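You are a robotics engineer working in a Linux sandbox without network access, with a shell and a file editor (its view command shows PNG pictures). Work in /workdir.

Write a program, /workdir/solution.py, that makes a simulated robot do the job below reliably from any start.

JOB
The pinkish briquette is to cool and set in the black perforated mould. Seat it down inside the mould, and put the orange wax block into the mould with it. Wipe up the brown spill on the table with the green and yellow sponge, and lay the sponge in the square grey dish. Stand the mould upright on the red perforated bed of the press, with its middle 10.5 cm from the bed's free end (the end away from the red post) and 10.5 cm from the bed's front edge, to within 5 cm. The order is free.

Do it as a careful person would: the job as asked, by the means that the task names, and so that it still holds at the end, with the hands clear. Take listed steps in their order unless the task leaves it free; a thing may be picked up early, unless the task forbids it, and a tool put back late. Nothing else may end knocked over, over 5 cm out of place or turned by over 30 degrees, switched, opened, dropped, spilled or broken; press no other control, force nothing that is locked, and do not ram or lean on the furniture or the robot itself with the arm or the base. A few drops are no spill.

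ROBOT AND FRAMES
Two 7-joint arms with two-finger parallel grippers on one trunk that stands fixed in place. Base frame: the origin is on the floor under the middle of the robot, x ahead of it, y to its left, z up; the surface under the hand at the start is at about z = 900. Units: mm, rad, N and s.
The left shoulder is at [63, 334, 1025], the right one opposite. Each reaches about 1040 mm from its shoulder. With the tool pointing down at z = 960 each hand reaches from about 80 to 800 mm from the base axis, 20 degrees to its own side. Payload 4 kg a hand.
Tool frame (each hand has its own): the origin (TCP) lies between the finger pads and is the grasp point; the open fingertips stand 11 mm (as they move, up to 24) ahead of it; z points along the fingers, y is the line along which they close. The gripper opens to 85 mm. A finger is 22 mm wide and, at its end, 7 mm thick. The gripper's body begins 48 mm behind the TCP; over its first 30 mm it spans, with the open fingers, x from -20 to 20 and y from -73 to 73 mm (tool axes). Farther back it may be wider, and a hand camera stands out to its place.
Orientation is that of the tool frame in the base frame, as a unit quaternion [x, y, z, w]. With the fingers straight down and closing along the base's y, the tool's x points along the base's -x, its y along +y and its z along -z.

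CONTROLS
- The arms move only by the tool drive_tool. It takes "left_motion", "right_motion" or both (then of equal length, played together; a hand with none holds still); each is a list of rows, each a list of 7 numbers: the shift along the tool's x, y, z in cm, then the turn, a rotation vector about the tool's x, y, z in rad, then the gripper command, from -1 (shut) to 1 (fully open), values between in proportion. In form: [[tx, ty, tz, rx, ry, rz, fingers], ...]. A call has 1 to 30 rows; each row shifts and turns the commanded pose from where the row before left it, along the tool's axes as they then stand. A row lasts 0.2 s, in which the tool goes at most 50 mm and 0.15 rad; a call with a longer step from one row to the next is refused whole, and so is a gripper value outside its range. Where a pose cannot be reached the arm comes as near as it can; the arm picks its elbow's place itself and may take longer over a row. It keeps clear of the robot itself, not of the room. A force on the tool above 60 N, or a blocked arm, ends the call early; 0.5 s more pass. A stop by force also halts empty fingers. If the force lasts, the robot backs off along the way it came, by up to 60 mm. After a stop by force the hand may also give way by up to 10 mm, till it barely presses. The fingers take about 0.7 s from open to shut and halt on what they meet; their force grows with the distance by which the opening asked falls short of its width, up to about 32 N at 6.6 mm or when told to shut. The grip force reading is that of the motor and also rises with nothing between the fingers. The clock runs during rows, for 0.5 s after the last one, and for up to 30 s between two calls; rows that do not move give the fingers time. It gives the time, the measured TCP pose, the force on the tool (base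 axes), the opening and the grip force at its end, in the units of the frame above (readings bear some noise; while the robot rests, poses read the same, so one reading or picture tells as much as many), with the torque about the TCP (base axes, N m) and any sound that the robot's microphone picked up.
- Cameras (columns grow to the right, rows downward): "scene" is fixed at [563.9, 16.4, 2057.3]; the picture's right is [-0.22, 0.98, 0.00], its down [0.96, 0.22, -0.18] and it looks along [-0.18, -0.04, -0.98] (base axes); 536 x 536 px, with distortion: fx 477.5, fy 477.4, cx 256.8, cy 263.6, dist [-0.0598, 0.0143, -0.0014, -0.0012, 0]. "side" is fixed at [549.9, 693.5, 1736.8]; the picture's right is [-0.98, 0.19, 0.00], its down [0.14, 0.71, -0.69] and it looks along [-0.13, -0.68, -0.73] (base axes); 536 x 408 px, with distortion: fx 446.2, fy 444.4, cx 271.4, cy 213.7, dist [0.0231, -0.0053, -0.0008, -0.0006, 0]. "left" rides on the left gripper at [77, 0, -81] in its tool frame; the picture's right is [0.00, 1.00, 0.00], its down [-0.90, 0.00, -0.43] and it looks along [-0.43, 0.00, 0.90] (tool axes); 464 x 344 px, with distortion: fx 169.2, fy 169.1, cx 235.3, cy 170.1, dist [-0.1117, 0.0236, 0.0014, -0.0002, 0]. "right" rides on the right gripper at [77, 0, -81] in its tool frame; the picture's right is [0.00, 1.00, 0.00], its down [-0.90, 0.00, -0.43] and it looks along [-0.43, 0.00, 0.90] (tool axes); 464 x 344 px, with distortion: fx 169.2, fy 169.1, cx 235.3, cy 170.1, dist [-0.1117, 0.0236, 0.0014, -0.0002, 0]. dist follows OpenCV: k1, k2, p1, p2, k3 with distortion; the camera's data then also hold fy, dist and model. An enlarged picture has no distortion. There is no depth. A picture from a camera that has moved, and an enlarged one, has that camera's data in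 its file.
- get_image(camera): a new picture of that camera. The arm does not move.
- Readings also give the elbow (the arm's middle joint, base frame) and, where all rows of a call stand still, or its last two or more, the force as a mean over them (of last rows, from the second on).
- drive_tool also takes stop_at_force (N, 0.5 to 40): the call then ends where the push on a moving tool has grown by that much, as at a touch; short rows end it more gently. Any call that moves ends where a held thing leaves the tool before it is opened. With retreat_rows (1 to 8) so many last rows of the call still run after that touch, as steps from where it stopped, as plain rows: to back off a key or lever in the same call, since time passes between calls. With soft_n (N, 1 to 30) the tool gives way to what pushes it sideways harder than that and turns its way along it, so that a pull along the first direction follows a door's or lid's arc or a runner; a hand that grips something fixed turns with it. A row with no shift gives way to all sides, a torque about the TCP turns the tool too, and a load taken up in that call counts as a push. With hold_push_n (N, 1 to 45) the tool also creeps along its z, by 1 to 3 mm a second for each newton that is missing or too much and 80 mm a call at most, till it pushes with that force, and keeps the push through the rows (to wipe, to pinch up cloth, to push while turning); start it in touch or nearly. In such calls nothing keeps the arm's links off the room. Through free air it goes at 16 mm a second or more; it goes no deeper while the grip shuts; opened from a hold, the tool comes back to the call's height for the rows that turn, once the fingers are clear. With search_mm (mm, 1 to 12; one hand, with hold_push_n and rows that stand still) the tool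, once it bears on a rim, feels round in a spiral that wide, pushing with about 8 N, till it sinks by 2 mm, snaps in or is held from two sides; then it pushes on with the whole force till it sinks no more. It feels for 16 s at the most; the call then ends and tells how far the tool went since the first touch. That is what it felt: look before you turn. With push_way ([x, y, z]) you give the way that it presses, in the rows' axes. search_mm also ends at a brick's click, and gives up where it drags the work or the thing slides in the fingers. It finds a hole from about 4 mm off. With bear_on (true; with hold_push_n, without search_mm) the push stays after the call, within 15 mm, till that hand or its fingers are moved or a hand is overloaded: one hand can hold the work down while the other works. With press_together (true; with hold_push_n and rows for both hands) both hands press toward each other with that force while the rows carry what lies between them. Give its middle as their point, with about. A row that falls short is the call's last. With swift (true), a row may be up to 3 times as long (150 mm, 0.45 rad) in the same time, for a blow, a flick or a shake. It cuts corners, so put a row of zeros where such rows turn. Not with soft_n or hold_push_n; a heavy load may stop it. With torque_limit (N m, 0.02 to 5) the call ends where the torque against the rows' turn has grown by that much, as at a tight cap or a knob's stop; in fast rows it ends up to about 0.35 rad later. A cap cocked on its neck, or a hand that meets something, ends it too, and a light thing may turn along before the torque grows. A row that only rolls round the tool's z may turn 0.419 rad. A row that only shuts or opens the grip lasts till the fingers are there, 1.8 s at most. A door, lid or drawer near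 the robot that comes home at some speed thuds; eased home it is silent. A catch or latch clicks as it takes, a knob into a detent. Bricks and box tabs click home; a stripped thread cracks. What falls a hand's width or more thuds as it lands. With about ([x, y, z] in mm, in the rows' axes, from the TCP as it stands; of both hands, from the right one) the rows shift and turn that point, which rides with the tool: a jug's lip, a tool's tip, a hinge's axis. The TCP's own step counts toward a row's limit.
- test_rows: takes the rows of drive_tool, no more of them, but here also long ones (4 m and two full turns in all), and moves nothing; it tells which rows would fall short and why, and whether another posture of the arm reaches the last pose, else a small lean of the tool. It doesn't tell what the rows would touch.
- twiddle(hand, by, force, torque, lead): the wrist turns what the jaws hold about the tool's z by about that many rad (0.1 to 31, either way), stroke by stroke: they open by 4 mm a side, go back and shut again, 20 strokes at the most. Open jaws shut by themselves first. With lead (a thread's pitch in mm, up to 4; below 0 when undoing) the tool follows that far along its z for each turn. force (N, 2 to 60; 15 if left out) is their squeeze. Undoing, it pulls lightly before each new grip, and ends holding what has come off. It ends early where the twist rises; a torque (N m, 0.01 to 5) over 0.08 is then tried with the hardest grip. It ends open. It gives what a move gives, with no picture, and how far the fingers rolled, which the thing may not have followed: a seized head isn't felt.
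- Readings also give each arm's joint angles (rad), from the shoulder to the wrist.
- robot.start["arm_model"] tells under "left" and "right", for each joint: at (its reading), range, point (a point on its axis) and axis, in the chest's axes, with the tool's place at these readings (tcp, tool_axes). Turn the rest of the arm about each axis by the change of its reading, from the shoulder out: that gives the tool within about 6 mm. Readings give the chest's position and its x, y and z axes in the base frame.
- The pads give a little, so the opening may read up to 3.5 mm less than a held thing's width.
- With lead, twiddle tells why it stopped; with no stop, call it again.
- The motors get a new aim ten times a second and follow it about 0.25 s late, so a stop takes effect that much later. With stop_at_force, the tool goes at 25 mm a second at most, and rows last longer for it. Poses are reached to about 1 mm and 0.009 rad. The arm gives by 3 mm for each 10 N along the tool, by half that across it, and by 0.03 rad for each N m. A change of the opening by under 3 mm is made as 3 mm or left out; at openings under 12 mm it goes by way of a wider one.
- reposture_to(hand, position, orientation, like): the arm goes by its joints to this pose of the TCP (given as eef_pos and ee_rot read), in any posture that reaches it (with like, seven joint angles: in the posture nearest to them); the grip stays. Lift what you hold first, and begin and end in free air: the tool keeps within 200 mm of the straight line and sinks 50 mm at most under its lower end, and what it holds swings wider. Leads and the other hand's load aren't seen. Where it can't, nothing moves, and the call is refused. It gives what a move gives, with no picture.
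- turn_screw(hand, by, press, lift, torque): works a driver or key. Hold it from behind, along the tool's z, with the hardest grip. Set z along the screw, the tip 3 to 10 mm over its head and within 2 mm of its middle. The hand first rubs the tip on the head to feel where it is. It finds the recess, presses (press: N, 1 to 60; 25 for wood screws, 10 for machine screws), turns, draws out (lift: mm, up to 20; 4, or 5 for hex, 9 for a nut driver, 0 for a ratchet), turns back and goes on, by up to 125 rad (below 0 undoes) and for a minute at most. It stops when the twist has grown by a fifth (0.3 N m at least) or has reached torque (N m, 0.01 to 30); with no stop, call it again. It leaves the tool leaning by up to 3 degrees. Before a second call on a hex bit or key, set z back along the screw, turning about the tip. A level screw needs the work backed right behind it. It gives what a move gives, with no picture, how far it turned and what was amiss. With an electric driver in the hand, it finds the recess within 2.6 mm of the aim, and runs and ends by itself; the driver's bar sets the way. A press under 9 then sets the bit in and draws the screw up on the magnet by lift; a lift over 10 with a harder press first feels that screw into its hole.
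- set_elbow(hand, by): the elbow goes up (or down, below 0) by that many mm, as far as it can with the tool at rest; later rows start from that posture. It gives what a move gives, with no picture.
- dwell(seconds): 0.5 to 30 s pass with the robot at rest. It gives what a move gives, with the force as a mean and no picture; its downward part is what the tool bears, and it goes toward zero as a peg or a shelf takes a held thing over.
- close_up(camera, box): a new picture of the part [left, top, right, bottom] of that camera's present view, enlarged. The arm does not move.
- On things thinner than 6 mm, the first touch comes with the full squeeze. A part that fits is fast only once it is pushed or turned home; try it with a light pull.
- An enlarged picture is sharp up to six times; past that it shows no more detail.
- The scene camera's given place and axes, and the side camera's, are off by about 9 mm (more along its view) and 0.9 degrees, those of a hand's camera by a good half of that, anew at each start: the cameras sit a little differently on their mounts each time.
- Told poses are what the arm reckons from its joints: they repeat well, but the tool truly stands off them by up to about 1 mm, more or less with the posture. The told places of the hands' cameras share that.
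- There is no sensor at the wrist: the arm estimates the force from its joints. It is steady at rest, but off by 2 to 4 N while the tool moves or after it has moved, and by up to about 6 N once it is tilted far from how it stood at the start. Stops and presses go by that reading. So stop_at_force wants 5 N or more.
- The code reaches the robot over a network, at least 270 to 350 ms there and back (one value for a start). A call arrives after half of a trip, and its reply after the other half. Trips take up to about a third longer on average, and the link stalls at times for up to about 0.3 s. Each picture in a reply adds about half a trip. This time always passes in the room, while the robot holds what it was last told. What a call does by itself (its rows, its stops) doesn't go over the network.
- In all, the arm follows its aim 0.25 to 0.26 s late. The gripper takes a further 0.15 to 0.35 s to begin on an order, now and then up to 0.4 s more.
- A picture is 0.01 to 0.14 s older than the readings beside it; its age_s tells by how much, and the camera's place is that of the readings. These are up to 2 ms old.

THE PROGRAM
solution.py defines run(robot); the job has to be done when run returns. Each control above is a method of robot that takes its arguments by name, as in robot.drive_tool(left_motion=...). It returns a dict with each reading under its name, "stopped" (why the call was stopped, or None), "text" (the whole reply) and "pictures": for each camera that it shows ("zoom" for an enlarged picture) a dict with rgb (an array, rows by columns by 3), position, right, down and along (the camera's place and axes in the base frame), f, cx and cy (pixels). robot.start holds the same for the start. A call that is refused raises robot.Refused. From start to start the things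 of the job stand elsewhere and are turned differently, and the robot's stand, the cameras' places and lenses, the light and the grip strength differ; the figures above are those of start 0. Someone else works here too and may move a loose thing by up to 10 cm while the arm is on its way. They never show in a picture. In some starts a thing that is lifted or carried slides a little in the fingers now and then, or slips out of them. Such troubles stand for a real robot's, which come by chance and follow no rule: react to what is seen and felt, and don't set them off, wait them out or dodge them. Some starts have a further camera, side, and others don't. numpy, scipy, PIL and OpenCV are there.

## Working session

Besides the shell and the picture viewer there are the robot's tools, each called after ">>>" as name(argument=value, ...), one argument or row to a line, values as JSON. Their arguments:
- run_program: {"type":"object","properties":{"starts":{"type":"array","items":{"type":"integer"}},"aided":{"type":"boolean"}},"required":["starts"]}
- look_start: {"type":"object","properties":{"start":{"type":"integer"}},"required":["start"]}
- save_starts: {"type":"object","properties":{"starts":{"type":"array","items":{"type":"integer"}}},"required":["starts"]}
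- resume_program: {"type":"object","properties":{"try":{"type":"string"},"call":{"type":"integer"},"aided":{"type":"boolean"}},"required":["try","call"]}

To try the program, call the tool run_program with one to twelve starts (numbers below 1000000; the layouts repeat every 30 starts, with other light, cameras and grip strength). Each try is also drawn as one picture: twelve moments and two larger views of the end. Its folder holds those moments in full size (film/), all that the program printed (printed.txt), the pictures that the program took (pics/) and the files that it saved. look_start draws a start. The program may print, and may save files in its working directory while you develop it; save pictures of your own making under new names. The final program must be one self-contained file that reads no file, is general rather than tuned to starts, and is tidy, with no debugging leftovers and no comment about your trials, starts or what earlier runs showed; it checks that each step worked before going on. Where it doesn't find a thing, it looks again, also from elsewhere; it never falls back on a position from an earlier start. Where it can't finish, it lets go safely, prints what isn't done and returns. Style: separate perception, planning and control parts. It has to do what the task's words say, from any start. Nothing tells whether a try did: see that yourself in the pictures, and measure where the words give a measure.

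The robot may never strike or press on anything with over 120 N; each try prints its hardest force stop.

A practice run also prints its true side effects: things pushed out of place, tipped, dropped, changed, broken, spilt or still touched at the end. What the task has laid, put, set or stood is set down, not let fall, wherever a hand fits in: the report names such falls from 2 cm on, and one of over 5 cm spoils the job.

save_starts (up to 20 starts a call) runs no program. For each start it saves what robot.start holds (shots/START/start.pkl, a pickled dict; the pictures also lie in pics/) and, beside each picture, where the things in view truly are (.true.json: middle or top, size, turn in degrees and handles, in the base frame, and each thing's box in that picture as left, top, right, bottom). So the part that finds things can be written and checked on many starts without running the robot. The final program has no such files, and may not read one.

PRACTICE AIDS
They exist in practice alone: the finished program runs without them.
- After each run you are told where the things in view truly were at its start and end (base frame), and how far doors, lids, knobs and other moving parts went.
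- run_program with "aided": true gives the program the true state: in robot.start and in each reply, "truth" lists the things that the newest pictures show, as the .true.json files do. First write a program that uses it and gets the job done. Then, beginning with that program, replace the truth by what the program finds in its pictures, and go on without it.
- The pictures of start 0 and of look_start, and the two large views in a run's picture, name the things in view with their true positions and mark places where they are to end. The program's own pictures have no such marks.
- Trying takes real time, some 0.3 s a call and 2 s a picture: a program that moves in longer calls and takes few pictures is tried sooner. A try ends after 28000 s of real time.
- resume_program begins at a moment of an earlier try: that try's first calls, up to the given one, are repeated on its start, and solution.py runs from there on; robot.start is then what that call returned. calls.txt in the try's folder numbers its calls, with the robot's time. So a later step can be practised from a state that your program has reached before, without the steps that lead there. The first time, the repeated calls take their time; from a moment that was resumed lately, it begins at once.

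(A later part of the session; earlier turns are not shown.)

```bash
cd /workdir; cat dev/src/c_planning.py; cat dev/src/d_control.py
```

```text
# ======================================================================================
# Planning
# ======================================================================================

OUTWARD = {"left": 1, "right": -1}
SHOULDER = np.array([63.0, 334.0, 1025.0])
WRIST_BEHIND_TCP, EASY_REACH = 310.0, 690.0
HAND_SPHERES = np.array([           # x, y, z and radius, in the tool's axes
    (0, 50, -35, 24), (0, -50, -35, 24), (0, 0, -90, 45), (77, 0, -81, 25), (55, 0, -178, 40),
    (0, 0, -150, 45), (0, 0, -200, 45), (0, 0, -250, 50), (0, 0, -310, 55)], float)
TRANSIT = TABLE + 180               # at this height an empty hand clears all that stands on the table
ALOFT = TABLE + 280                 # at this height the arm may swing into another posture
LANE = 270.0                        # hands move sideways this far in front of the bed's middle
PRESS_HEAD = Thing("press head", (180, 213, 265), 0, RED)


@dataclass(frozen=True, eq=False)
class Pose:
    """The fingers point down, leaning toward the heading by the tilt, and close across the heading."""
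    position: np.ndarray
    heading: float
    tilt: float

    @property
    def axes(self):
        return turn("z", self.heading) @ np.diag([1.0, -1.0, -1.0]) @ turn("y", self.tilt)

    @property
    def height(self):
        return float(self.position[2])

    def at(self, position):
        return replace(self, position=np.array(position, float))

    def at_height(self, z):
        return self.at(at_height(self.position, z))

    def shifted(self, ahead=0.0, aside=0.0, up=0.0):
        return self.at(self.position + turn("z", self.heading) @ [ahead, aside, up])


@dataclass(frozen=True)
class Grip:
    """How a thing is taken: between the jaws across its width, or by one of its long walls."""
    tilt: float
    depth: float        # of the fingertips below the thing's top
    open_to: float
    shut_to: float
    width: float        # the opening while it is held
    release_to: float
    landing_force: float
    aside: float = 0.0  # of the jaws from the thing's middle, along its width axis


GRIPS = {
    MOULD: Grip(tilt=30, depth=46, open_to=40, shut_to=0, width=4, release_to=25, landing_force=12, aside=-46),
    BRIQUETTE: Grip(tilt=35, depth=17, open_to=85, shut_to=0, width=80, release_to=85, landing_force=6),
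    WAX: Grip(tilt=30, depth=12, open_to=60, shut_to=0, width=35, release_to=48, landing_force=6),
    SPONGE: Grip(tilt=12, depth=23, open_to=80, shut_to=44, width=46, release_to=72, landing_force=5),
}


@dataclass(frozen=True, eq=False)
class Load:
    """A held thing: where it was taken from, and where its middle lies in the tool's axes."""
    origin: Box
    taken_at: Pose
    offset: np.ndarray

    @property
    def grip(self):
        return GRIPS[self.origin.thing]

    @property
    def hang(self):
        """How far its underside lies below the TCP."""
        return self.taken_at.height - self.origin.bottom

    def box(self, tool):
        """Where it is with the tool at this pose."""
        rotation = tool.axes @ self.taken_at.axes.T
        return Box(self.origin.thing, tool.position + tool.axes @ self.offset, rotation @ self.origin.axes)

    def standing(self, point, heading, support):
        """The pose in which it stands with its middle on this point of the support."""
        pose = Pose(at_height(point, support + self.origin.half[2]), heading, self.grip.tilt)
        return pose.at(pose.position - pose.axes @ self.offset)


class Press:
    """The press's bed, the mould's goal on it, and the ways that keep clear of its head and lever."""

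    def __init__(self, bed):
        self.bed = bed
        along, across = bed.axes[:, 0], bed.axes[:, 1]
        self.inward = across if across @ bed.centre > 0 else -across
        self.heading = bearing(self.inward)
        self.goal = at_height(bed.centre + (bed.half[0] - GOAL_MARGIN) * along
                              - (bed.half[1] - GOAL_MARGIN) * self.inward, bed.top)
        self.head = Box.standing(PRESS_HEAD, bed.centre - (bed.half[0] - 70) * along, bed.yaw, TABLE)

    def goal_for(self, mould):
        """The goal of the mould's box: a handle on the side of the free end counts as part of the mould."""
        along = self.bed.axes[:, 0]
        return self.goal - (HANDLE_REACH / 2 * along if mould.axes[:, 1] @ along > 0 else 0)

    def in_lane(self, pose):
        depth = (pose.position - self.bed.centre) @ self.inward
        return pose.at(pose.position - max(depth + LANE, 0.0) * self.inward)

    def clear_height(self, pose):
        """The height at which an empty hand here clears all that may stand under it."""
        return self.bed.top + MOULD.size[2] + 65 if self.bed.covers(pose.position, 40) else TRANSIT

    def route(self, start, goal, height):
        """Up to the height, out in front of the press, along it, and in and down to the goal."""
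        rising, sinking = (pose.at_height(max(pose.height, height)) for pose in (start, goal))
        if flat_distance(start.position, goal.position) < 150 and abs(start.heading - goal.heading) < 45:
            level = max(start.height, goal.height)
            return [start.at_height(level), goal.at_height(level), goal]
        corner = self.in_lane(sinking)
        return [rising, self.in_lane(rising), corner.at_height(min(rising.height, sinking.height)),
                corner, sinking, goal]


def survey_poses(side):
    """Poses with varied turns and tilts, to see the table and to calibrate the hand's camera by."""
    out = OUTWARD[side]
    return [Pose(np.array([x, out * y, TABLE + z]), out * heading, tilt) for x, y, z, heading, tilt in (
        (350, 225, 280, -90, 25), (380, 225, 250, -30, -5), (350, 285, 270, 80, 15),
        (400, 225, 280, 20, 50), (420, 190, 280, -10, 30))]


def parking_pose(side):
    out = OUTWARD[side]
    return Pose(np.array([280.0, out * 450.0, TABLE + 300]), -out * 90.0, 0.0)


def grasp_pose(box, heading):
    grip = GRIPS[box.thing]
    middle = box.to_base([0, grip.aside, box.half[2] - grip.depth / 2])
    pose = Pose(middle, heading, grip.tilt)
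    lead = fingertip_lead(grip.width) - grip.depth / 2 / np.cos(np.radians(grip.tilt))
    return pose.at(middle - lead * pose.axes[:, 2])


def touch_pose(box, heading):
    """The pose in which the shut fingertips touch the middle of the thing's top."""
    pose = Pose(at_height(box.centre, box.top), heading, 25.0)
    edge = FINGER_HALF_WIDTH * np.sin(np.radians(pose.tilt))
    return pose.at(pose.position - fingertip_lead(0) * pose.axes[:, 2] + edge * UP)


def look_pose(box, heading, load=None):
    """A pose from which the hand's camera sees the whole outline of the thing, past what the hand holds."""
    if load is None:
        pose = Pose(at_height(box.centre, box.top), heading, 25.0)
        return pose.shifted(ahead=-25, up=65 if box.bottom > TABLE + 20 else 110)
    return Pose(at_height(box.centre, box.top), heading, load.grip.tilt).shifted(ahead=-110, up=100)


def spill_look_pose(side, spill, heading, load=None):
    """A pose from which the hand's camera sees the whole spill, past what the hand holds."""
    pose = Pose(at_height(spill.mean(axis=0), TRANSIT), heading, 20.0).shifted(ahead=-25)
    return replace(pose, tilt=load.grip.tilt).shifted(aside=140 * OUTWARD[side], up=-40) if load else pose


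def awkwardness(side, pose, boxes, cloud):
    """A cost for a pose that comes near other things, stretches the arm or twists the wrist."""
    centres, radii = pose.position + HAND_SPHERES[:, :3] @ pose.axes.T, HAND_SPHERES[:, 3]
    gaps = [box.distance(centres) - radii for box in boxes] + [cloud.query(centres)[0] - radii]
    wrist = pose.position - WRIST_BEHIND_TCP * pose.axes[:, 2]
    stretch = np.linalg.norm(wrist - SHOULDER * [1, OUTWARD[side], 1]) - EASY_REACH
    return 3 * max(25 - np.min(gaps), 0) + 2 * max(stretch, 0) + 5 * max(abs(pose.heading) - 120, 0)


def choose_heading(side, box, load, boxes, cloud):
    """Of the headings along the box, the least awkward to look at it and take it, or to set the load in it."""
    def cost(heading):
        poses = [look_pose(box, heading, load)]
        if load:
            poses.append(load.standing(box.centre, heading, box.bottom))
        elif box.thing in GRIPS:
            poses.append(grasp_pose(box, heading))
        return 0.1 * abs(heading + 8 * OUTWARD[side]) + sum(awkwardness(side, pose, boxes, cloud) for pose in poses)

    period = 90 if box.half[0] == box.half[1] else 180
    return min((nearest_turn(box.yaw + angle, 0.0, 360) for angle in range(0, 360, period)), key=cost)


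def wiping_strokes(spill, heading):
    """The corners of a path to and fro that takes the sponge over the whole spill."""
    axes = turn("z", heading)
    low, high = np.min(spill @ axes, axis=0), np.max(spill @ axes, axis=0)
    ends = [low[0] - 12, high[0] + 12]
    lanes = np.linspace(low[1] + 5, high[1] - 5, int(np.ceil((high[1] - low[1]) / 35)) + 1)
    return [axes @ [end, lane, TABLE] for index, lane in enumerate(lanes) for end in ends[::(-1) ** index]]


# ======================================================================================
# Control
# ======================================================================================

FULL_OPENING = 85.0
ROWS_PER_CALL, ROW_TURN = 30, 7.5
BRISK, GENTLE, CREEP = 40.0, 22.0, 4.0      # mm per row
BUMP = 12.0                                 # N
SHOULDER_PLAY, SHOULDER_BIAS = 1.85, 0.8    # rad, of the first joint


@dataclass(frozen=True, eq=False)
class Tool:
    """The measured state of a hand."""
    position: np.ndarray
    axes: np.ndarray
    opening: float


class Arm:
    """One arm: straight moves, guarded moves, the grip, and what it holds."""

    def __init__(self, robot, side):
        self.robot, self.side = robot, side
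        self.reading = robot.start
        self.opening_asked = min(self.tool.opening, FULL_OPENING)
        self.roll_sense = np.sign(robot.start["arm_model"][side]["axis"][-1][2])
        self.shoulder_home = 0.0
        self.load = None

    def read(self, name):
        return self.reading[f"{self.side}_{name}"]

    @property
    def tool(self):
        axes = Rotation.from_quat(self.read("ee_rot")).as_matrix()
        return Tool(np.array(self.read("eef_pos"), float), axes, float(self.read("opening")))

    @property
    def pose(self):
        """The measured pose, with the heading counted the way the wrist is wound."""
        tool = self.tool
        roll = self.roll_sense * np.degrees(self.read("joint angles")[-1])
        heading = nearest_turn(bearing(tool.axes[:, 1]) + 90, roll, 360)
        tilt = np.degrees(np.arctan2(tool.axes[:, 2] @ direction(heading), -tool.axes[2, 2]))
        return Pose(tool.position, heading, float(tilt))

    @property
    def is_wound(self):
        """Whether the first joint has drifted so far that it may run into its stop."""
        return abs(self.read("joint angles")[0] - self.shoulder_home) > SHOULDER_PLAY

    def holds(self, grip):
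        return abs(self.tool.opening - grip.width) < min(grip.width / 2, 6) + 0.5 and self.read("grasp_force") > 2

    def has_load(self):
        return self.load is not None and self.holds(self.load.grip)

    def _call(self, control, **arguments):
        """Gives whether a touch that was asked for ended the call."""
        try:
            self.reading = control(**arguments)
        except self.robot.Refused as refusal:
            raise OutOfReach(str(refusal)) from refusal
        stopped = self.reading.get("stopped")
        if stopped and "as much as was asked" not in stopped:
            raise Setback(stopped)
        return bool(stopped)

    def _drive(self, poses, **options):
        """Play one row for each pose."""
        fingers = 2 * self.opening_asked / FULL_OPENING - 1
        rows, last = [], self.tool
        for pose in poses:
            shift = last.axes.T @ (pose.position - last.position) / 10
            spin = Rotation.from_matrix(last.axes.T @ pose.axes).as_rotvec()
            rows.append([*shift.tolist(), *spin.tolist(), fingers])
            last = pose
        return self._call(self.robot.drive_tool, **{f"{self.side}_motion": rows}, **options)

    def _follow(self, goal, step, **options):
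        start = self.pose
        first, last = (np.array([*pose.position, pose.heading, pose.tilt]) for pose in (start, goal))
        rows = max(np.linalg.norm(last[:3] - first[:3]) / step, np.linalg.norm(last[3:] - first[3:]) / ROW_TURN)
        poses = [Pose(values[:3], *values[3:]) for values in np.linspace(first, last, int(rows) + 2)[1:]]
        for index in range(0, len(poses), ROWS_PER_CALL):
            if self._drive(poses[index:index + ROWS_PER_CALL], **options):
                return True
        return False

    def is_at(self, goal, distance, angle):
        pose = self.pose
        return (np.linalg.norm(pose.position - goal.position) < distance
                and np.hypot(pose.heading - goal.heading, pose.tilt - goal.tilt) < angle)

    def move(self, goal):
        """Go straight through free air; on the way down, and when making up for a miss, mind any touch."""
        for attempt in range(3):
            if self.is_at(goal, *((8, 3) if attempt else (3, 1))):
                return
            pose = self.pose
            wary = attempt or pose.height - goal.height > 10 + 2 * flat_distance(pose.position, goal.position)
            guard = {"stop_at_force": BUMP} if wary else {}
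            if self._follow(goal, BRISK if self.load is None else GENTLE, **guard):
                raise Setback(f"the {self.side} hand met something on its way")
        if not self.is_at(goal, 12, 5):
            self.shoulder_home = -np.copysign(SHOULDER_BIAS, self.read("joint angles")[0])
            raise OutOfReach(f"the {self.side} hand fell short of its aim")

    def settle(self, goal):
        """Go there, and make good what the move left over."""
        self.move(goal)
        self._follow(goal, CREEP)

    def feel(self, goal, force):
        """Creep toward the goal; gives whether the hand met this force on the way."""
        return self._follow(goal, CREEP, stop_at_force=force)

    def rub(self, goal, force):
        """Slide to the goal while pushing down with this force."""
        self._follow(goal.at_height(self.pose.height), 10.0, hold_push_n=force)

    def unwind(self):
        """Take the same pose with the shoulder's first and third joints turned half round."""
        first, second, third, *others = self.read("joint angles")
        like = [first - np.copysign(np.pi, first), -second, third - np.copysign(np.pi, third), *others]
        self._call(self.robot.reposture_to, hand=self.side, position=list(self.read("eef_pos")),
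                   orientation=list(self.read("ee_rot")), like=[float(angle) for angle in like])

    def rest(self):
        self._drive([self.tool] * 2)

    def set_jaws(self, opening):
        """Open or shut, and wait until the fingers are there or have come to a halt."""
        if opening == self.opening_asked:
            return
        self.opening_asked, earlier = opening, opening
        for _ in range(4):
            self.rest()
            if min(abs(self.tool.opening - opening), abs(self.tool.opening - earlier)) < 2.5:
                return
            earlier = self.tool.opening

    def abandon(self):
        """The last resort: lower what is held until it touches, open, and rise."""
        with suppress(Setback):
            if self.has_load():
                self.feel(self.pose.at_height(TABLE), BUMP)
        with suppress(Setback):
            self.load = None
            self.set_jaws(FULL_OPENING)
            self.feel(self.pose.at_height(max(self.pose.height, TRANSIT)), BUMP)
```

```bash
cd /workdir; cat dev/src/e_job.py; cat dev/wrap.py
```

```text
# ======================================================================================
# The job
# ======================================================================================

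ATTEMPTS = 5
HOVER = 25.0                # of the fingertips or the load over what they come down on
SKIM = 12.0                 # of a load that is only shifted on the press's bed
GOAL_TOLERANCE = 20.0
SEAT_TOLERANCE = 6.0
SPILL_TOLERANCE = 0.03
NUDGES = [(0, 0), (0, 0), (0, 2.5), (0, -2.5), (4, 0), (-4, 0), (8, 0), (-8, 0)]     # ahead and aside


class Workbench:
    """What is known of the scene, and the skills of finding, taking and setting down."""

    def __init__(self, robot):
        self.eyes = Eyes(robot)
        self.arms = {side: Arm(robot, side) for side in ("right", "left")}
        self.on_table = self.press = self.tub = self.spill = None
        self.places = {}

    # ---- looking

    def look(self, arm):
        arm.rest()
        return [self.eyes.hand_view(arm.side, arm.tool, arm.load and arm.load.box(arm.tool))]

    def tour(self, arm):
        """Views of the table from all of the arm's survey poses."""
        views = []
        for pose in survey_poses(arm.side):
            self.travel(arm, pose)
            views += self.look(arm)
        return views

    def calibrate(self, arm):
        arm.set_jaws(FULL_OPENING)
        shots = [(self.eyes.picture(arm.side), arm.tool)]
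        for pose in survey_poses(arm.side):
            arm.move(pose)
            arm.rest()
            shots.append((self.eyes.picture(arm.side), arm.tool))
        arm.move(parking_pose(arm.side))
        return self.eyes.calibrate(arm.side, shots)

    def survey(self):
        """Calibrate both hand cameras, and find the press and all that lies on the table."""
        views = [view for arm in self.arms.values() for view in self.calibrate(arm)]
        self.on_table = table_outline(views)
        bed = find_bed(views, self.on_table) or find_bed(views + self.eyes.fixed_views(), self.on_table)
        if bed is None:
            raise Setback("the press is not to be seen")
        self.press = Press(bed)
        self.tub = cKDTree(find_tub(views))
        for thing in (MOULD, BRIQUETTE, WAX, SPONGE, DISH):
            self.places[thing] = self.scan(views, thing, Grid.workspace(4))
        self.spill = find_spill(views, Grid.workspace(3), self.on_bare_table)

    def on_bare_table(self, points):
        taken = [box.covers(points, 20) for box in (self.press.bed, *self.places.values()) if box]
        return self.on_table(points) & ~np.any(taken, axis=0)

    def scan(self, views, thing, grid, guess=None):
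        """The thing as the views show it within the grid, on the table or on the press's bed, or None."""
        bed, head, mould = self.press.bed, self.press.head, self.places.get(MOULD)
        guesses = search(views, thing, TABLE, grid, lambda points: self.on_table(points) & ~bed.covers(points))
        guesses += search(views, thing, bed.top, grid, lambda points: bed.covers(points) & ~head.covers(points, 30))
        guesses += [guess] if guess else []
        if mould and thing is not MOULD and bed.covers(mould.centre):
            guesses = [box for box in guesses if not mould.covers(box.centre, 10)]
        return locate(views, guesses)

    def wider_views(self, arm):
        """Sets of views of the whole table, each from elsewhere than the last."""
        self.park(arm)
        yield self.eyes.fixed_views()[:1]
        for each in sorted(self.arms.values(), key=lambda other: other is not arm):
            views = self.tour(each)
            self.park(each)
            yield views

    def heading_for(self, arm, box):
        if self.press.bed.covers(box.centre):
            return nearest_turn(box.yaw, self.press.heading)
        held = arm.load and arm.load.origin.thing
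        others = [other for thing, other in self.places.items() if other and thing not in (box.thing, held)]
        return choose_heading(arm.side, box, arm.load, others + [self.press.head], self.tub)

    def examine(self, arm, box):
        """Look from above until the thing lies where the camera was aimed; gives its place, or None."""
        for _ in range(3):
            self.travel(arm, look_pose(box, self.heading_for(arm, box), arm.load))
            aim, box = box, self.scan(self.look(arm), box.thing, Grid.around(box.centre, 240, 3), box)
            if box is None or aim.matches(box, 15, 15, 10):
                break
        return box

    def find(self, arm, thing):
        """The thing's exact place, by a close look where it was last seen or where wider looks show it."""
        leads = itertools.chain([self.places[thing]],
                                (self.scan(views, thing, Grid.workspace(4)) for views in self.wider_views(arm)))
        for lead in leads:
            box = lead and self.examine(arm, lead)
            if box:
                self.places[thing] = box
                return box
        raise Setback(f"the {thing.name} is not to be seen")

    def lies_still(self, arm, box):
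        seen = locate(self.look(arm), [box])
        return seen is not None and box.matches(seen, *((12, 12, 10) if arm.load else (10, 6, 5)))

    # ---- moving

    def follow_route(self, arm, goal):
        height = TRANSIT
        if arm.load:
            held = arm.load.origin.thing
            tops = [box.top for thing, box in self.places.items()
                    if box and thing is not held and not self.press.bed.covers(box.centre)]
            height = max(tops, default=TABLE) + HOVER + arm.load.hang
        for pose in self.press.route(arm.pose, goal, height):
            arm.move(pose)

    def travel(self, arm, goal):
        """Go there. A wound shoulder is unwound in front of the press; with a load, only if need be."""
        with suppress(OutOfReach):
            self.follow_route(arm, goal)
        if arm.is_wound and not (arm.load and arm.is_at(goal, 12, 5)):
            with suppress(OutOfReach):
                self.follow_route(arm, self.press.in_lane(arm.pose).at_height(ALOFT))
                arm.unwind()
        self.follow_route(arm, goal)

    def park(self, arm):
        self.travel(arm, parking_pose(arm.side))

    def hover(self, arm, thing, aim, rise):
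        """Bring the hand over the pose that aim gives for the thing, following the thing if it is moved."""
        box = None
        for _ in range(3):
            earlier, box = box, self.find(arm, thing)
            pose = aim(box, self.heading_for(arm, box))
            if arm.load is None:
                arm.set_jaws(GRIPS[thing].open_to)
            self.travel(arm, pose.shifted(up=rise))
            if (earlier and earlier.matches(box, 6, 6, 4)) or self.lies_still(arm, box):
                return box, pose
            if arm.load is None:
                arm.set_jaws(FULL_OPENING)
        raise Setback(f"the {thing.name} is not where the hand came down")

    def lower(self, arm, pose, rise, force, leeway, nudges=NUDGES[:2]):
        """Creep down to the pose. What is met more than the leeway above it is tried again, nudged aside."""
        for ahead, aside in nudges:
            aim = pose.shifted(ahead, aside)
            arm.settle(aim.shifted(up=rise))
            touched = arm.feel(aim.shifted(up=-HOVER if arm.load else 0), force)
            if arm.load and not touched:
                raise Setback(f"there is nothing under the {arm.load.origin.thing.name}")
            if arm.pose.height < pose.height + leeway:
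                return
            rise = min(rise, arm.pose.height - pose.height + 8)
            arm.move(aim.shifted(up=rise))
        raise Setback("something is in the hand's way")

    def take(self, arm, thing):
        grip = GRIPS[thing]
        arm.set_jaws(FULL_OPENING)
        box, pose = self.hover(arm, thing, grasp_pose, grip.depth + HOVER)
        self.lower(arm, pose, grip.depth + HOVER, force=8, leeway=grip.depth / 3, nudges=NUDGES[:4])
        offset = pose.axes.T @ (box.centre - arm.pose.position)
        offset[1] = pose.axes[:, 1] @ (box.centre - pose.position)
        arm.set_jaws(grip.shut_to)
        if not arm.holds(grip):
            raise Setback(f"the jaws missed the {thing.name}")
        arm.load = Load(box, pose, offset)
        arm.move(arm.pose.shifted(up=SKIM if self.press.bed.covers(box.centre) else HOVER))
        if not arm.has_load():
            raise Setback(f"the {thing.name} is loose in the jaws")

    def unload(self, arm):
        """Note that what the hand held now rests below it."""
        box, bed = arm.load.box(arm.tool), self.press.bed
        support = bed.top if bed.covers(box.centre) else TABLE
        self.places[box.thing] = Box.standing(box.thing, box.centre, box.yaw, support)
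        arm.load = None

    def let_go(self, arm):
        """Open the jaws as far as need be, and draw the hand up and away."""
        grip, pose = arm.load.grip, arm.pose
        self.unload(arm)
        arm.set_jaws(grip.release_to)
        arm.move(pose.shifted(up=grip.depth + 15))
        arm.set_jaws(FULL_OPENING)

    def set_down(self, arm, pose, rise):
        grip = arm.load.grip
        self.travel(arm, pose.shifted(up=rise))
        self.lower(arm, pose, rise, grip.landing_force, leeway=max(grip.depth / 2, 18))
        self.let_go(arm)

    def put_back(self, arm):
        """Set the load down where it was taken from, or else on whatever is under it."""
        with suppress(Setback):
            with suppress(OutOfReach):
                arm.move(arm.pose.shifted(up=HOVER))
            self.travel(arm, arm.load.taken_at.shifted(up=arm.load.grip.depth + HOVER))
        with suppress(Setback):
            if arm.has_load() and arm.feel(arm.pose.at_height(TABLE), arm.load.grip.landing_force):
                self.let_go(arm)

    def recover(self, arm):
        """After a setback: put back what is still held, or note where it fell, and get the hand clear."""
        arm.rest()
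        if arm.has_load():
            self.put_back(arm)
        if arm.load:
            self.unload(arm)
        arm.set_jaws(max(arm.opening_asked, min(arm.tool.opening + 20, FULL_OPENING)))
        arm.move(arm.pose.at_height(max(arm.pose.height, self.press.clear_height(arm.pose))))
        arm.set_jaws(FULL_OPENING)


class Job:
    """The steps of the job. Each inspection gives the next step that is still to do, or None."""

    def __init__(self, bench):
        self.bench, self.press = bench, bench.press
        press_side, other_side = ("left", "right") if self.press.goal[1] > 0 else ("right", "left")
        self.press_arm, self.wiping_arm = bench.arms[press_side], bench.arms[other_side]
        self.briquette_seated = self.spill_outlined = False

    # ---- the mould and its contents

    def inspect_press(self):
        bench, arm = self.bench, self.press_arm
        if not (bench.places[MOULD] and self.press.bed.covers(bench.places[MOULD].centre)):
            return self.stand_the_mould
        mould = bench.find(arm, MOULD)
        if flat_distance(mould.centre, self.press.goal_for(mould)) > GOAL_TOLERANCE:
            return self.stand_the_mould
        views = bench.look(arm)
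        if not self.briquette_seated:
            return self.seat_the_briquette if shows_briquette_in(views, mould) else self.insert_the_briquette
        if locate_within(views, WAX, mould, seated_briquette(mould).top) is None:
            return self.add_the_wax
        return None

    def stand_the_mould(self):
        arm, press = self.press_arm, self.press
        self.bench.take(arm, MOULD)
        turned = arm.load.box(replace(arm.pose, heading=press.heading))
        pose = arm.load.standing(press.goal_for(turned), press.heading, press.bed.top)
        self.bench.set_down(arm, pose, rise=SKIM if press.bed.covers(arm.load.origin.centre) else SKIM + HOVER)

    def carry_over_the_mould(self, thing, look_from):
        """Take the thing there, checking on the way that the mould is in place; gives its pose at the rim."""
        bench, arm, mould = self.bench, self.press_arm, self.bench.places[MOULD]
        bench.take(arm, thing)
        at_rim = arm.load.standing(mould.centre, nearest_turn(mould.yaw, self.press.heading), mould.top)
        bench.travel(arm, at_rim.shifted(ahead=-look_from, up=HOVER))
        if not shows_mould_at(bench.look(arm), mould):
            raise Setback("the mould is not where it stood")
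        arm.move(at_rim.shifted(up=HOVER))
        return at_rim

    def insert_the_briquette(self):
        """The fingers don't fit in beside it, so it is lowered until they rest on the rim."""
        bench, arm, grip = self.bench, self.press_arm, GRIPS[BRIQUETTE]
        at_rim = self.carry_over_the_mould(BRIQUETTE, look_from=160)
        sinking = BRIQUETTE.size[2] - grip.depth - FINGER_HALF_WIDTH * np.sin(np.radians(grip.tilt))
        bench.lower(arm, at_rim.shifted(up=-sinking), sinking + HOVER, grip.landing_force, leeway=10, nudges=NUDGES)
        bench.let_go(arm)

    def seat_the_briquette(self):
        """Feel with shut fingers that it lies on the mould's floor, and push it there if it doesn't."""
        arm, mould = self.press_arm, self.bench.places[MOULD]
        pose = touch_pose(seated_briquette(mould), nearest_turn(mould.yaw, self.press.heading))
        above = pose.at_height(arm.pose.height)
        arm.set_jaws(0)
        arm.move(above)
        for force in (6, 20, 35):
            touched = arm.feel(pose.shifted(up=-12), force)
            self.briquette_seated = touched and arm.pose.height < pose.height + SEAT_TOLERANCE
            if self.briquette_seated or not touched:
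                break
            arm.move(arm.pose.shifted(up=8))
        arm.move(above)
        arm.set_jaws(FULL_OPENING)

    def add_the_wax(self):
        at_rim = self.carry_over_the_mould(WAX, look_from=40)
        sinking = MOULD.size[2] - MOULD_WALL - BRIQUETTE.size[2]
        self.bench.set_down(self.press_arm, at_rim.shifted(up=-sinking), sinking + HOVER)

    # ---- the spill and the sponge

    def inspect_table(self):
        bench, arm = self.bench, self.wiping_arm
        if not self.spill_outlined:
            self.outline_the_spill()
            return self.wipe_the_spill
        if not self.spill_is_gone():
            return self.wipe_the_spill
        dish = bench.find(arm, DISH)
        if locate_within(bench.look(arm), SPONGE, dish, dish.bottom + DISH_FLOOR) is None:
            return self.lay_the_sponge_in_the_dish
        return None

    def outline_the_spill(self):
        bench, arm = self.bench, self.wiping_arm
        leads = itertools.chain([bench.spill], (find_spill(views, Grid.workspace(3), bench.on_bare_table)
                                                for views in bench.wider_views(arm)))
        for lead in leads:
            if lead is not None:
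                bench.travel(arm, spill_look_pose(arm.side, lead, self.press.heading))
                bench.spill = find_spill(bench.look(arm), Grid.around(lead.mean(axis=0), 150, 2), bench.on_bare_table)
                self.spill_outlined = bench.spill is not None
                if self.spill_outlined:
                    return
        raise Setback("the spill is not to be seen")

    def spill_is_gone(self):
        bench, arm = self.bench, self.wiping_arm
        bench.travel(arm, spill_look_pose(arm.side, bench.spill, self.press.heading, arm.load))
        return spill_left(bench.look(arm), bench.spill) < SPILL_TOLERANCE

    def wipe_the_spill(self):
        bench, arm = self.bench, self.wiping_arm
        bench.take(arm, SPONGE)
        strokes = [arm.load.standing(point, self.press.heading, TABLE)
                   for point in wiping_strokes(bench.spill, self.press.heading)]
        for _ in range(3):
            bench.travel(arm, strokes[0].shifted(up=HOVER))
            bench.lower(arm, strokes[0], HOVER, force=5, leeway=18)
            for pose in strokes[1:]:
                arm.rub(pose, force=6)
            if self.spill_is_gone():
                break
        self.lay_the_sponge_in_the_dish()

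    def lay_the_sponge_in_the_dish(self):
        bench, arm = self.bench, self.wiping_arm
        if arm.load is None:
            bench.take(arm, SPONGE)
        rise = DISH.size[2] - DISH_FLOOR + HOVER
        _, pose = bench.hover(arm, DISH, lambda box, heading: arm.load.standing(
            box.centre, heading, box.bottom + DISH_FLOOR), rise)
        bench.set_down(arm, pose, rise)

    # ---- the whole

    def work_off(self, arm, inspect):
        """Do the steps that the inspection asks for; gives whether it asks for no more."""
        attempts = Counter()
        while max(attempts.values(), default=0) < ATTEMPTS:
            step = inspect
            try:
                step = inspect()
                if step is None:
                    return True
                step()
            except Setback as setback:
                print(f"Setback in '{step.__name__.replace('_', ' ')}': {setback}")
                self.bench.recover(arm)
            attempts[step] += 1
        return False

    def do(self, undone):
        """Work off both parts of the job, and look at the first once more; strikes out what is done."""
        press_part = PRESS_PART, self.press_arm, self.inspect_press
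        for part, arm, inspect in (press_part, (TABLE_PART, self.wiping_arm, self.inspect_table), press_part):
            undone.add(part)
            if self.work_off(arm, inspect):
                undone.remove(part)
            self.bench.park(arm)


PRESS_PART = "the mould on the press with the briquette and the wax in it"
TABLE_PART = "the spill wiped up and the sponge in the dish"


def run(robot):
    bench, undone = Workbench(robot), {PRESS_PART, TABLE_PART}
    try:
        bench.survey()
        Job(bench).do(undone)
    except Exception as error:      # whatever went wrong, the hands must end empty and clear
        print(f"Giving up: {error}")
        for arm in bench.arms.values():
            arm.abandon()
    for part in sorted(undone):
        print(f"Not done: {part}.")


# ---------------- dev wrapper
import builtins as _b, pickle as _pk, traceback as _tb, time as _time
np.set_printoptions(precision=1, suppress=True, linewidth=200)
_log=open('log.txt','w'); _REC=[]; _S=dict(truth={},t=0,tag='')
def _L(*a): _b.print(*a,file=_log,flush=True)
def print(*a): _L('PRINT',*a); _b.print(*[str(x)[:100] for x in a])
_KEY={MOULD:'mould',BRIQUETTE:'wet',WAX:'wax b',DISH:'dish',BED:'loading',SPONGE:'sponge'}
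def _true(th):
    for nm,t in _S['truth'].items():
        if _KEY[th] in nm:
            if th is MOULD: return Box(th,np.array(t['centre'])+20*direction(t['yaw']),turn('z',t['yaw']+90)),t
            if th is BRIQUETTE: return Box(th,np.array(t['centre']),turn('z',t['yaw']+90)),t
            if th is BED: return Box(th,np.array(t['top'])+[1.5,-118.5,-22.5],turn('z',90)),t
            if th is SPONGE:
                c=np.array(t['corners'])[:,:2]; e=max([c[1]-c[0],c[2]-c[1]],key=np.linalg.norm)
                return Box(th,np.array(t['centre']),turn('z',bearing(e))),t
            return Box(th,np.array(t['centre']),turn('z',t['yaw'])),t
    return None,None
def _fmt(b):
    if not isinstance(b,Box): return str(b)
    o='%s %s yaw %.1f'%(b.thing.name,b.centre,b.yaw)
    t,raw=_true(b.thing)
    if t is not None:
        per=90 if b.thing is DISH else 360 if b.thing is MOULD else 180
        o+=' ERR %s %.1f tilt %s'%(t.to_local(b.centre),nearest_turn(b.yaw,t.yaw,per)-t.yaw,raw.get('tilt'))
    return o
class _Proxy:
    def __init__(s,r): s.r=r; s.start=r.start; s.Refused=r.Refused; s.n=0; s.last=r.start
    def __getattr__(s,name):
        def call(**k):
            r=getattr(s.r,name)(**k); s.n+=1
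            if name=='get_image':
                c=k['camera']
                for t in r.get('truth') or []: _S['truth'][t['name']]=t
                hand=c in('left','right')
                _REC.append(dict(tag=_S['tag'],n=s.n,cam=c,pic=r['pictures'][c],truth=r.get('truth'),p=np.array(s.last[c+'_eef_pos']) if hand else None,R=Rotation.from_quat(s.last[c+'_ee_rot']).as_matrix() if hand else None,open=s.last[c+'_opening'] if hand else None))
                _L('   #%d picture %s rec %d'%(s.n,c,len(_REC)-1))
            elif name=='reposture_to':
                s.last=r; _L('   #%d UNWIND'%s.n,k['hand'],np.array(r[k['hand']+'_joint angles']),r.get('stopped'))
            elif name=='drive_tool':
                s.last=r; side='left' if 'left_motion' in k else 'right'; g=lambda x:r.get(side+'_'+x)
                R=Rotation.from_quat(g('ee_rot')).as_matrix()
                _L('   #%d t=%.0f %s rows %d %s p %s h %.0f F %s open %s %s q %s'%(s.n,r['t'],side[0],len(k[side+'_motion']),{a:b for a,b in k.items() if 'motion' not in a} or '',np.array(g('eef_pos')),bearing(R[:,1])+90,g('wrist_force'),g('opening'),g('grasp_force'),np.round(g('joint angles'),1)),('STOP '+r['stopped'][:100]) if r['stopped'] else '')
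                for l in r['text'].split('\n'):
                    if not l.startswith(('left_','right_','t:','chest','left joints allow','right joints allow','stopped','truth')): _L('   >>',l[:300])
            return r
        return call
def _wrap(cls,name):
    f=getattr(cls,name)
    def g(self,*a,**k):
        d=' '.join(x.name if isinstance(x,Thing) else x.thing.name if isinstance(x,Box) else '' for x in a).strip()
        old=_S['tag']; _S['tag']=name+':'+d; _L('>',name,d)
        try: r=f(self,*a,**k)
        finally: _S['tag']=old
        if r is not None and name!='calibrate': _L('<',name,d,getattr(r,'__name__',None) or (_fmt(r[0]) if isinstance(r,tuple) else _fmt(r)))
        return r
    g.__name__=name; setattr(cls,name,g)
for _n in 'calibrate examine find lies_still hover lower take let_go set_down recover'.split(): _wrap(Workbench,_n)
for _n in [n for n,f in vars(Job).items() if callable(f) and not n.startswith('_') and n not in('work_off','do','carry_over_the_mould')]: _wrap(Job,_n)
_refine=refine
def refine(views,guess):
    b,s=_refine(views,guess); _L('      refine',_fmt(b),'score %.2f'%s,'from',guess.centre); return b,s
_sbi=shows_briquette_in
def shows_briquette_in(v,m):
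    _L('      briq filling %.2f'%filling(v,seated_briquette(m),SHADED_PINK+ORANGE)); return _sbi(v,m)
_sma=shows_mould_at
def shows_mould_at(v,m):
    _L('      mould filling %.2f'%filling(v,m,DARK+SHADED_PINK)); return _sma(v,m)
_sv=Workbench.survey
def _survey(self):
    _sv(self); _L('SURVEY bed',_fmt(self.press.bed),'goal',self.press.goal,'tub',self.tub.n)
    for b in self.places.values(): _L('SURVEY',_fmt(b))
Workbench.survey=_survey
_spill_left=spill_left
def spill_left(v,s):
    r=_spill_left(v,s); _L('      spill_left %.3f'%r,len(s),s.mean(0)); return r
_cm=calibrate_mount
def calibrate_mount(v):
    m=_cm(v); _S.setdefault('mounts',[]).append((m,np.median([x.wood for x in v],0))); _L('mount',m); return m
_run=run
def run(robot):
    t0=_time.process_time()
    try: _run(_Proxy(robot))
    except BaseException:
        _L(_tb.format_exc()); raise
    finally:
        _L('cpu %.0f'%(_time.process_time()-t0)); _pk.dump((_REC,_S.get('mounts')),open('rec2.pkl','wb'))
```

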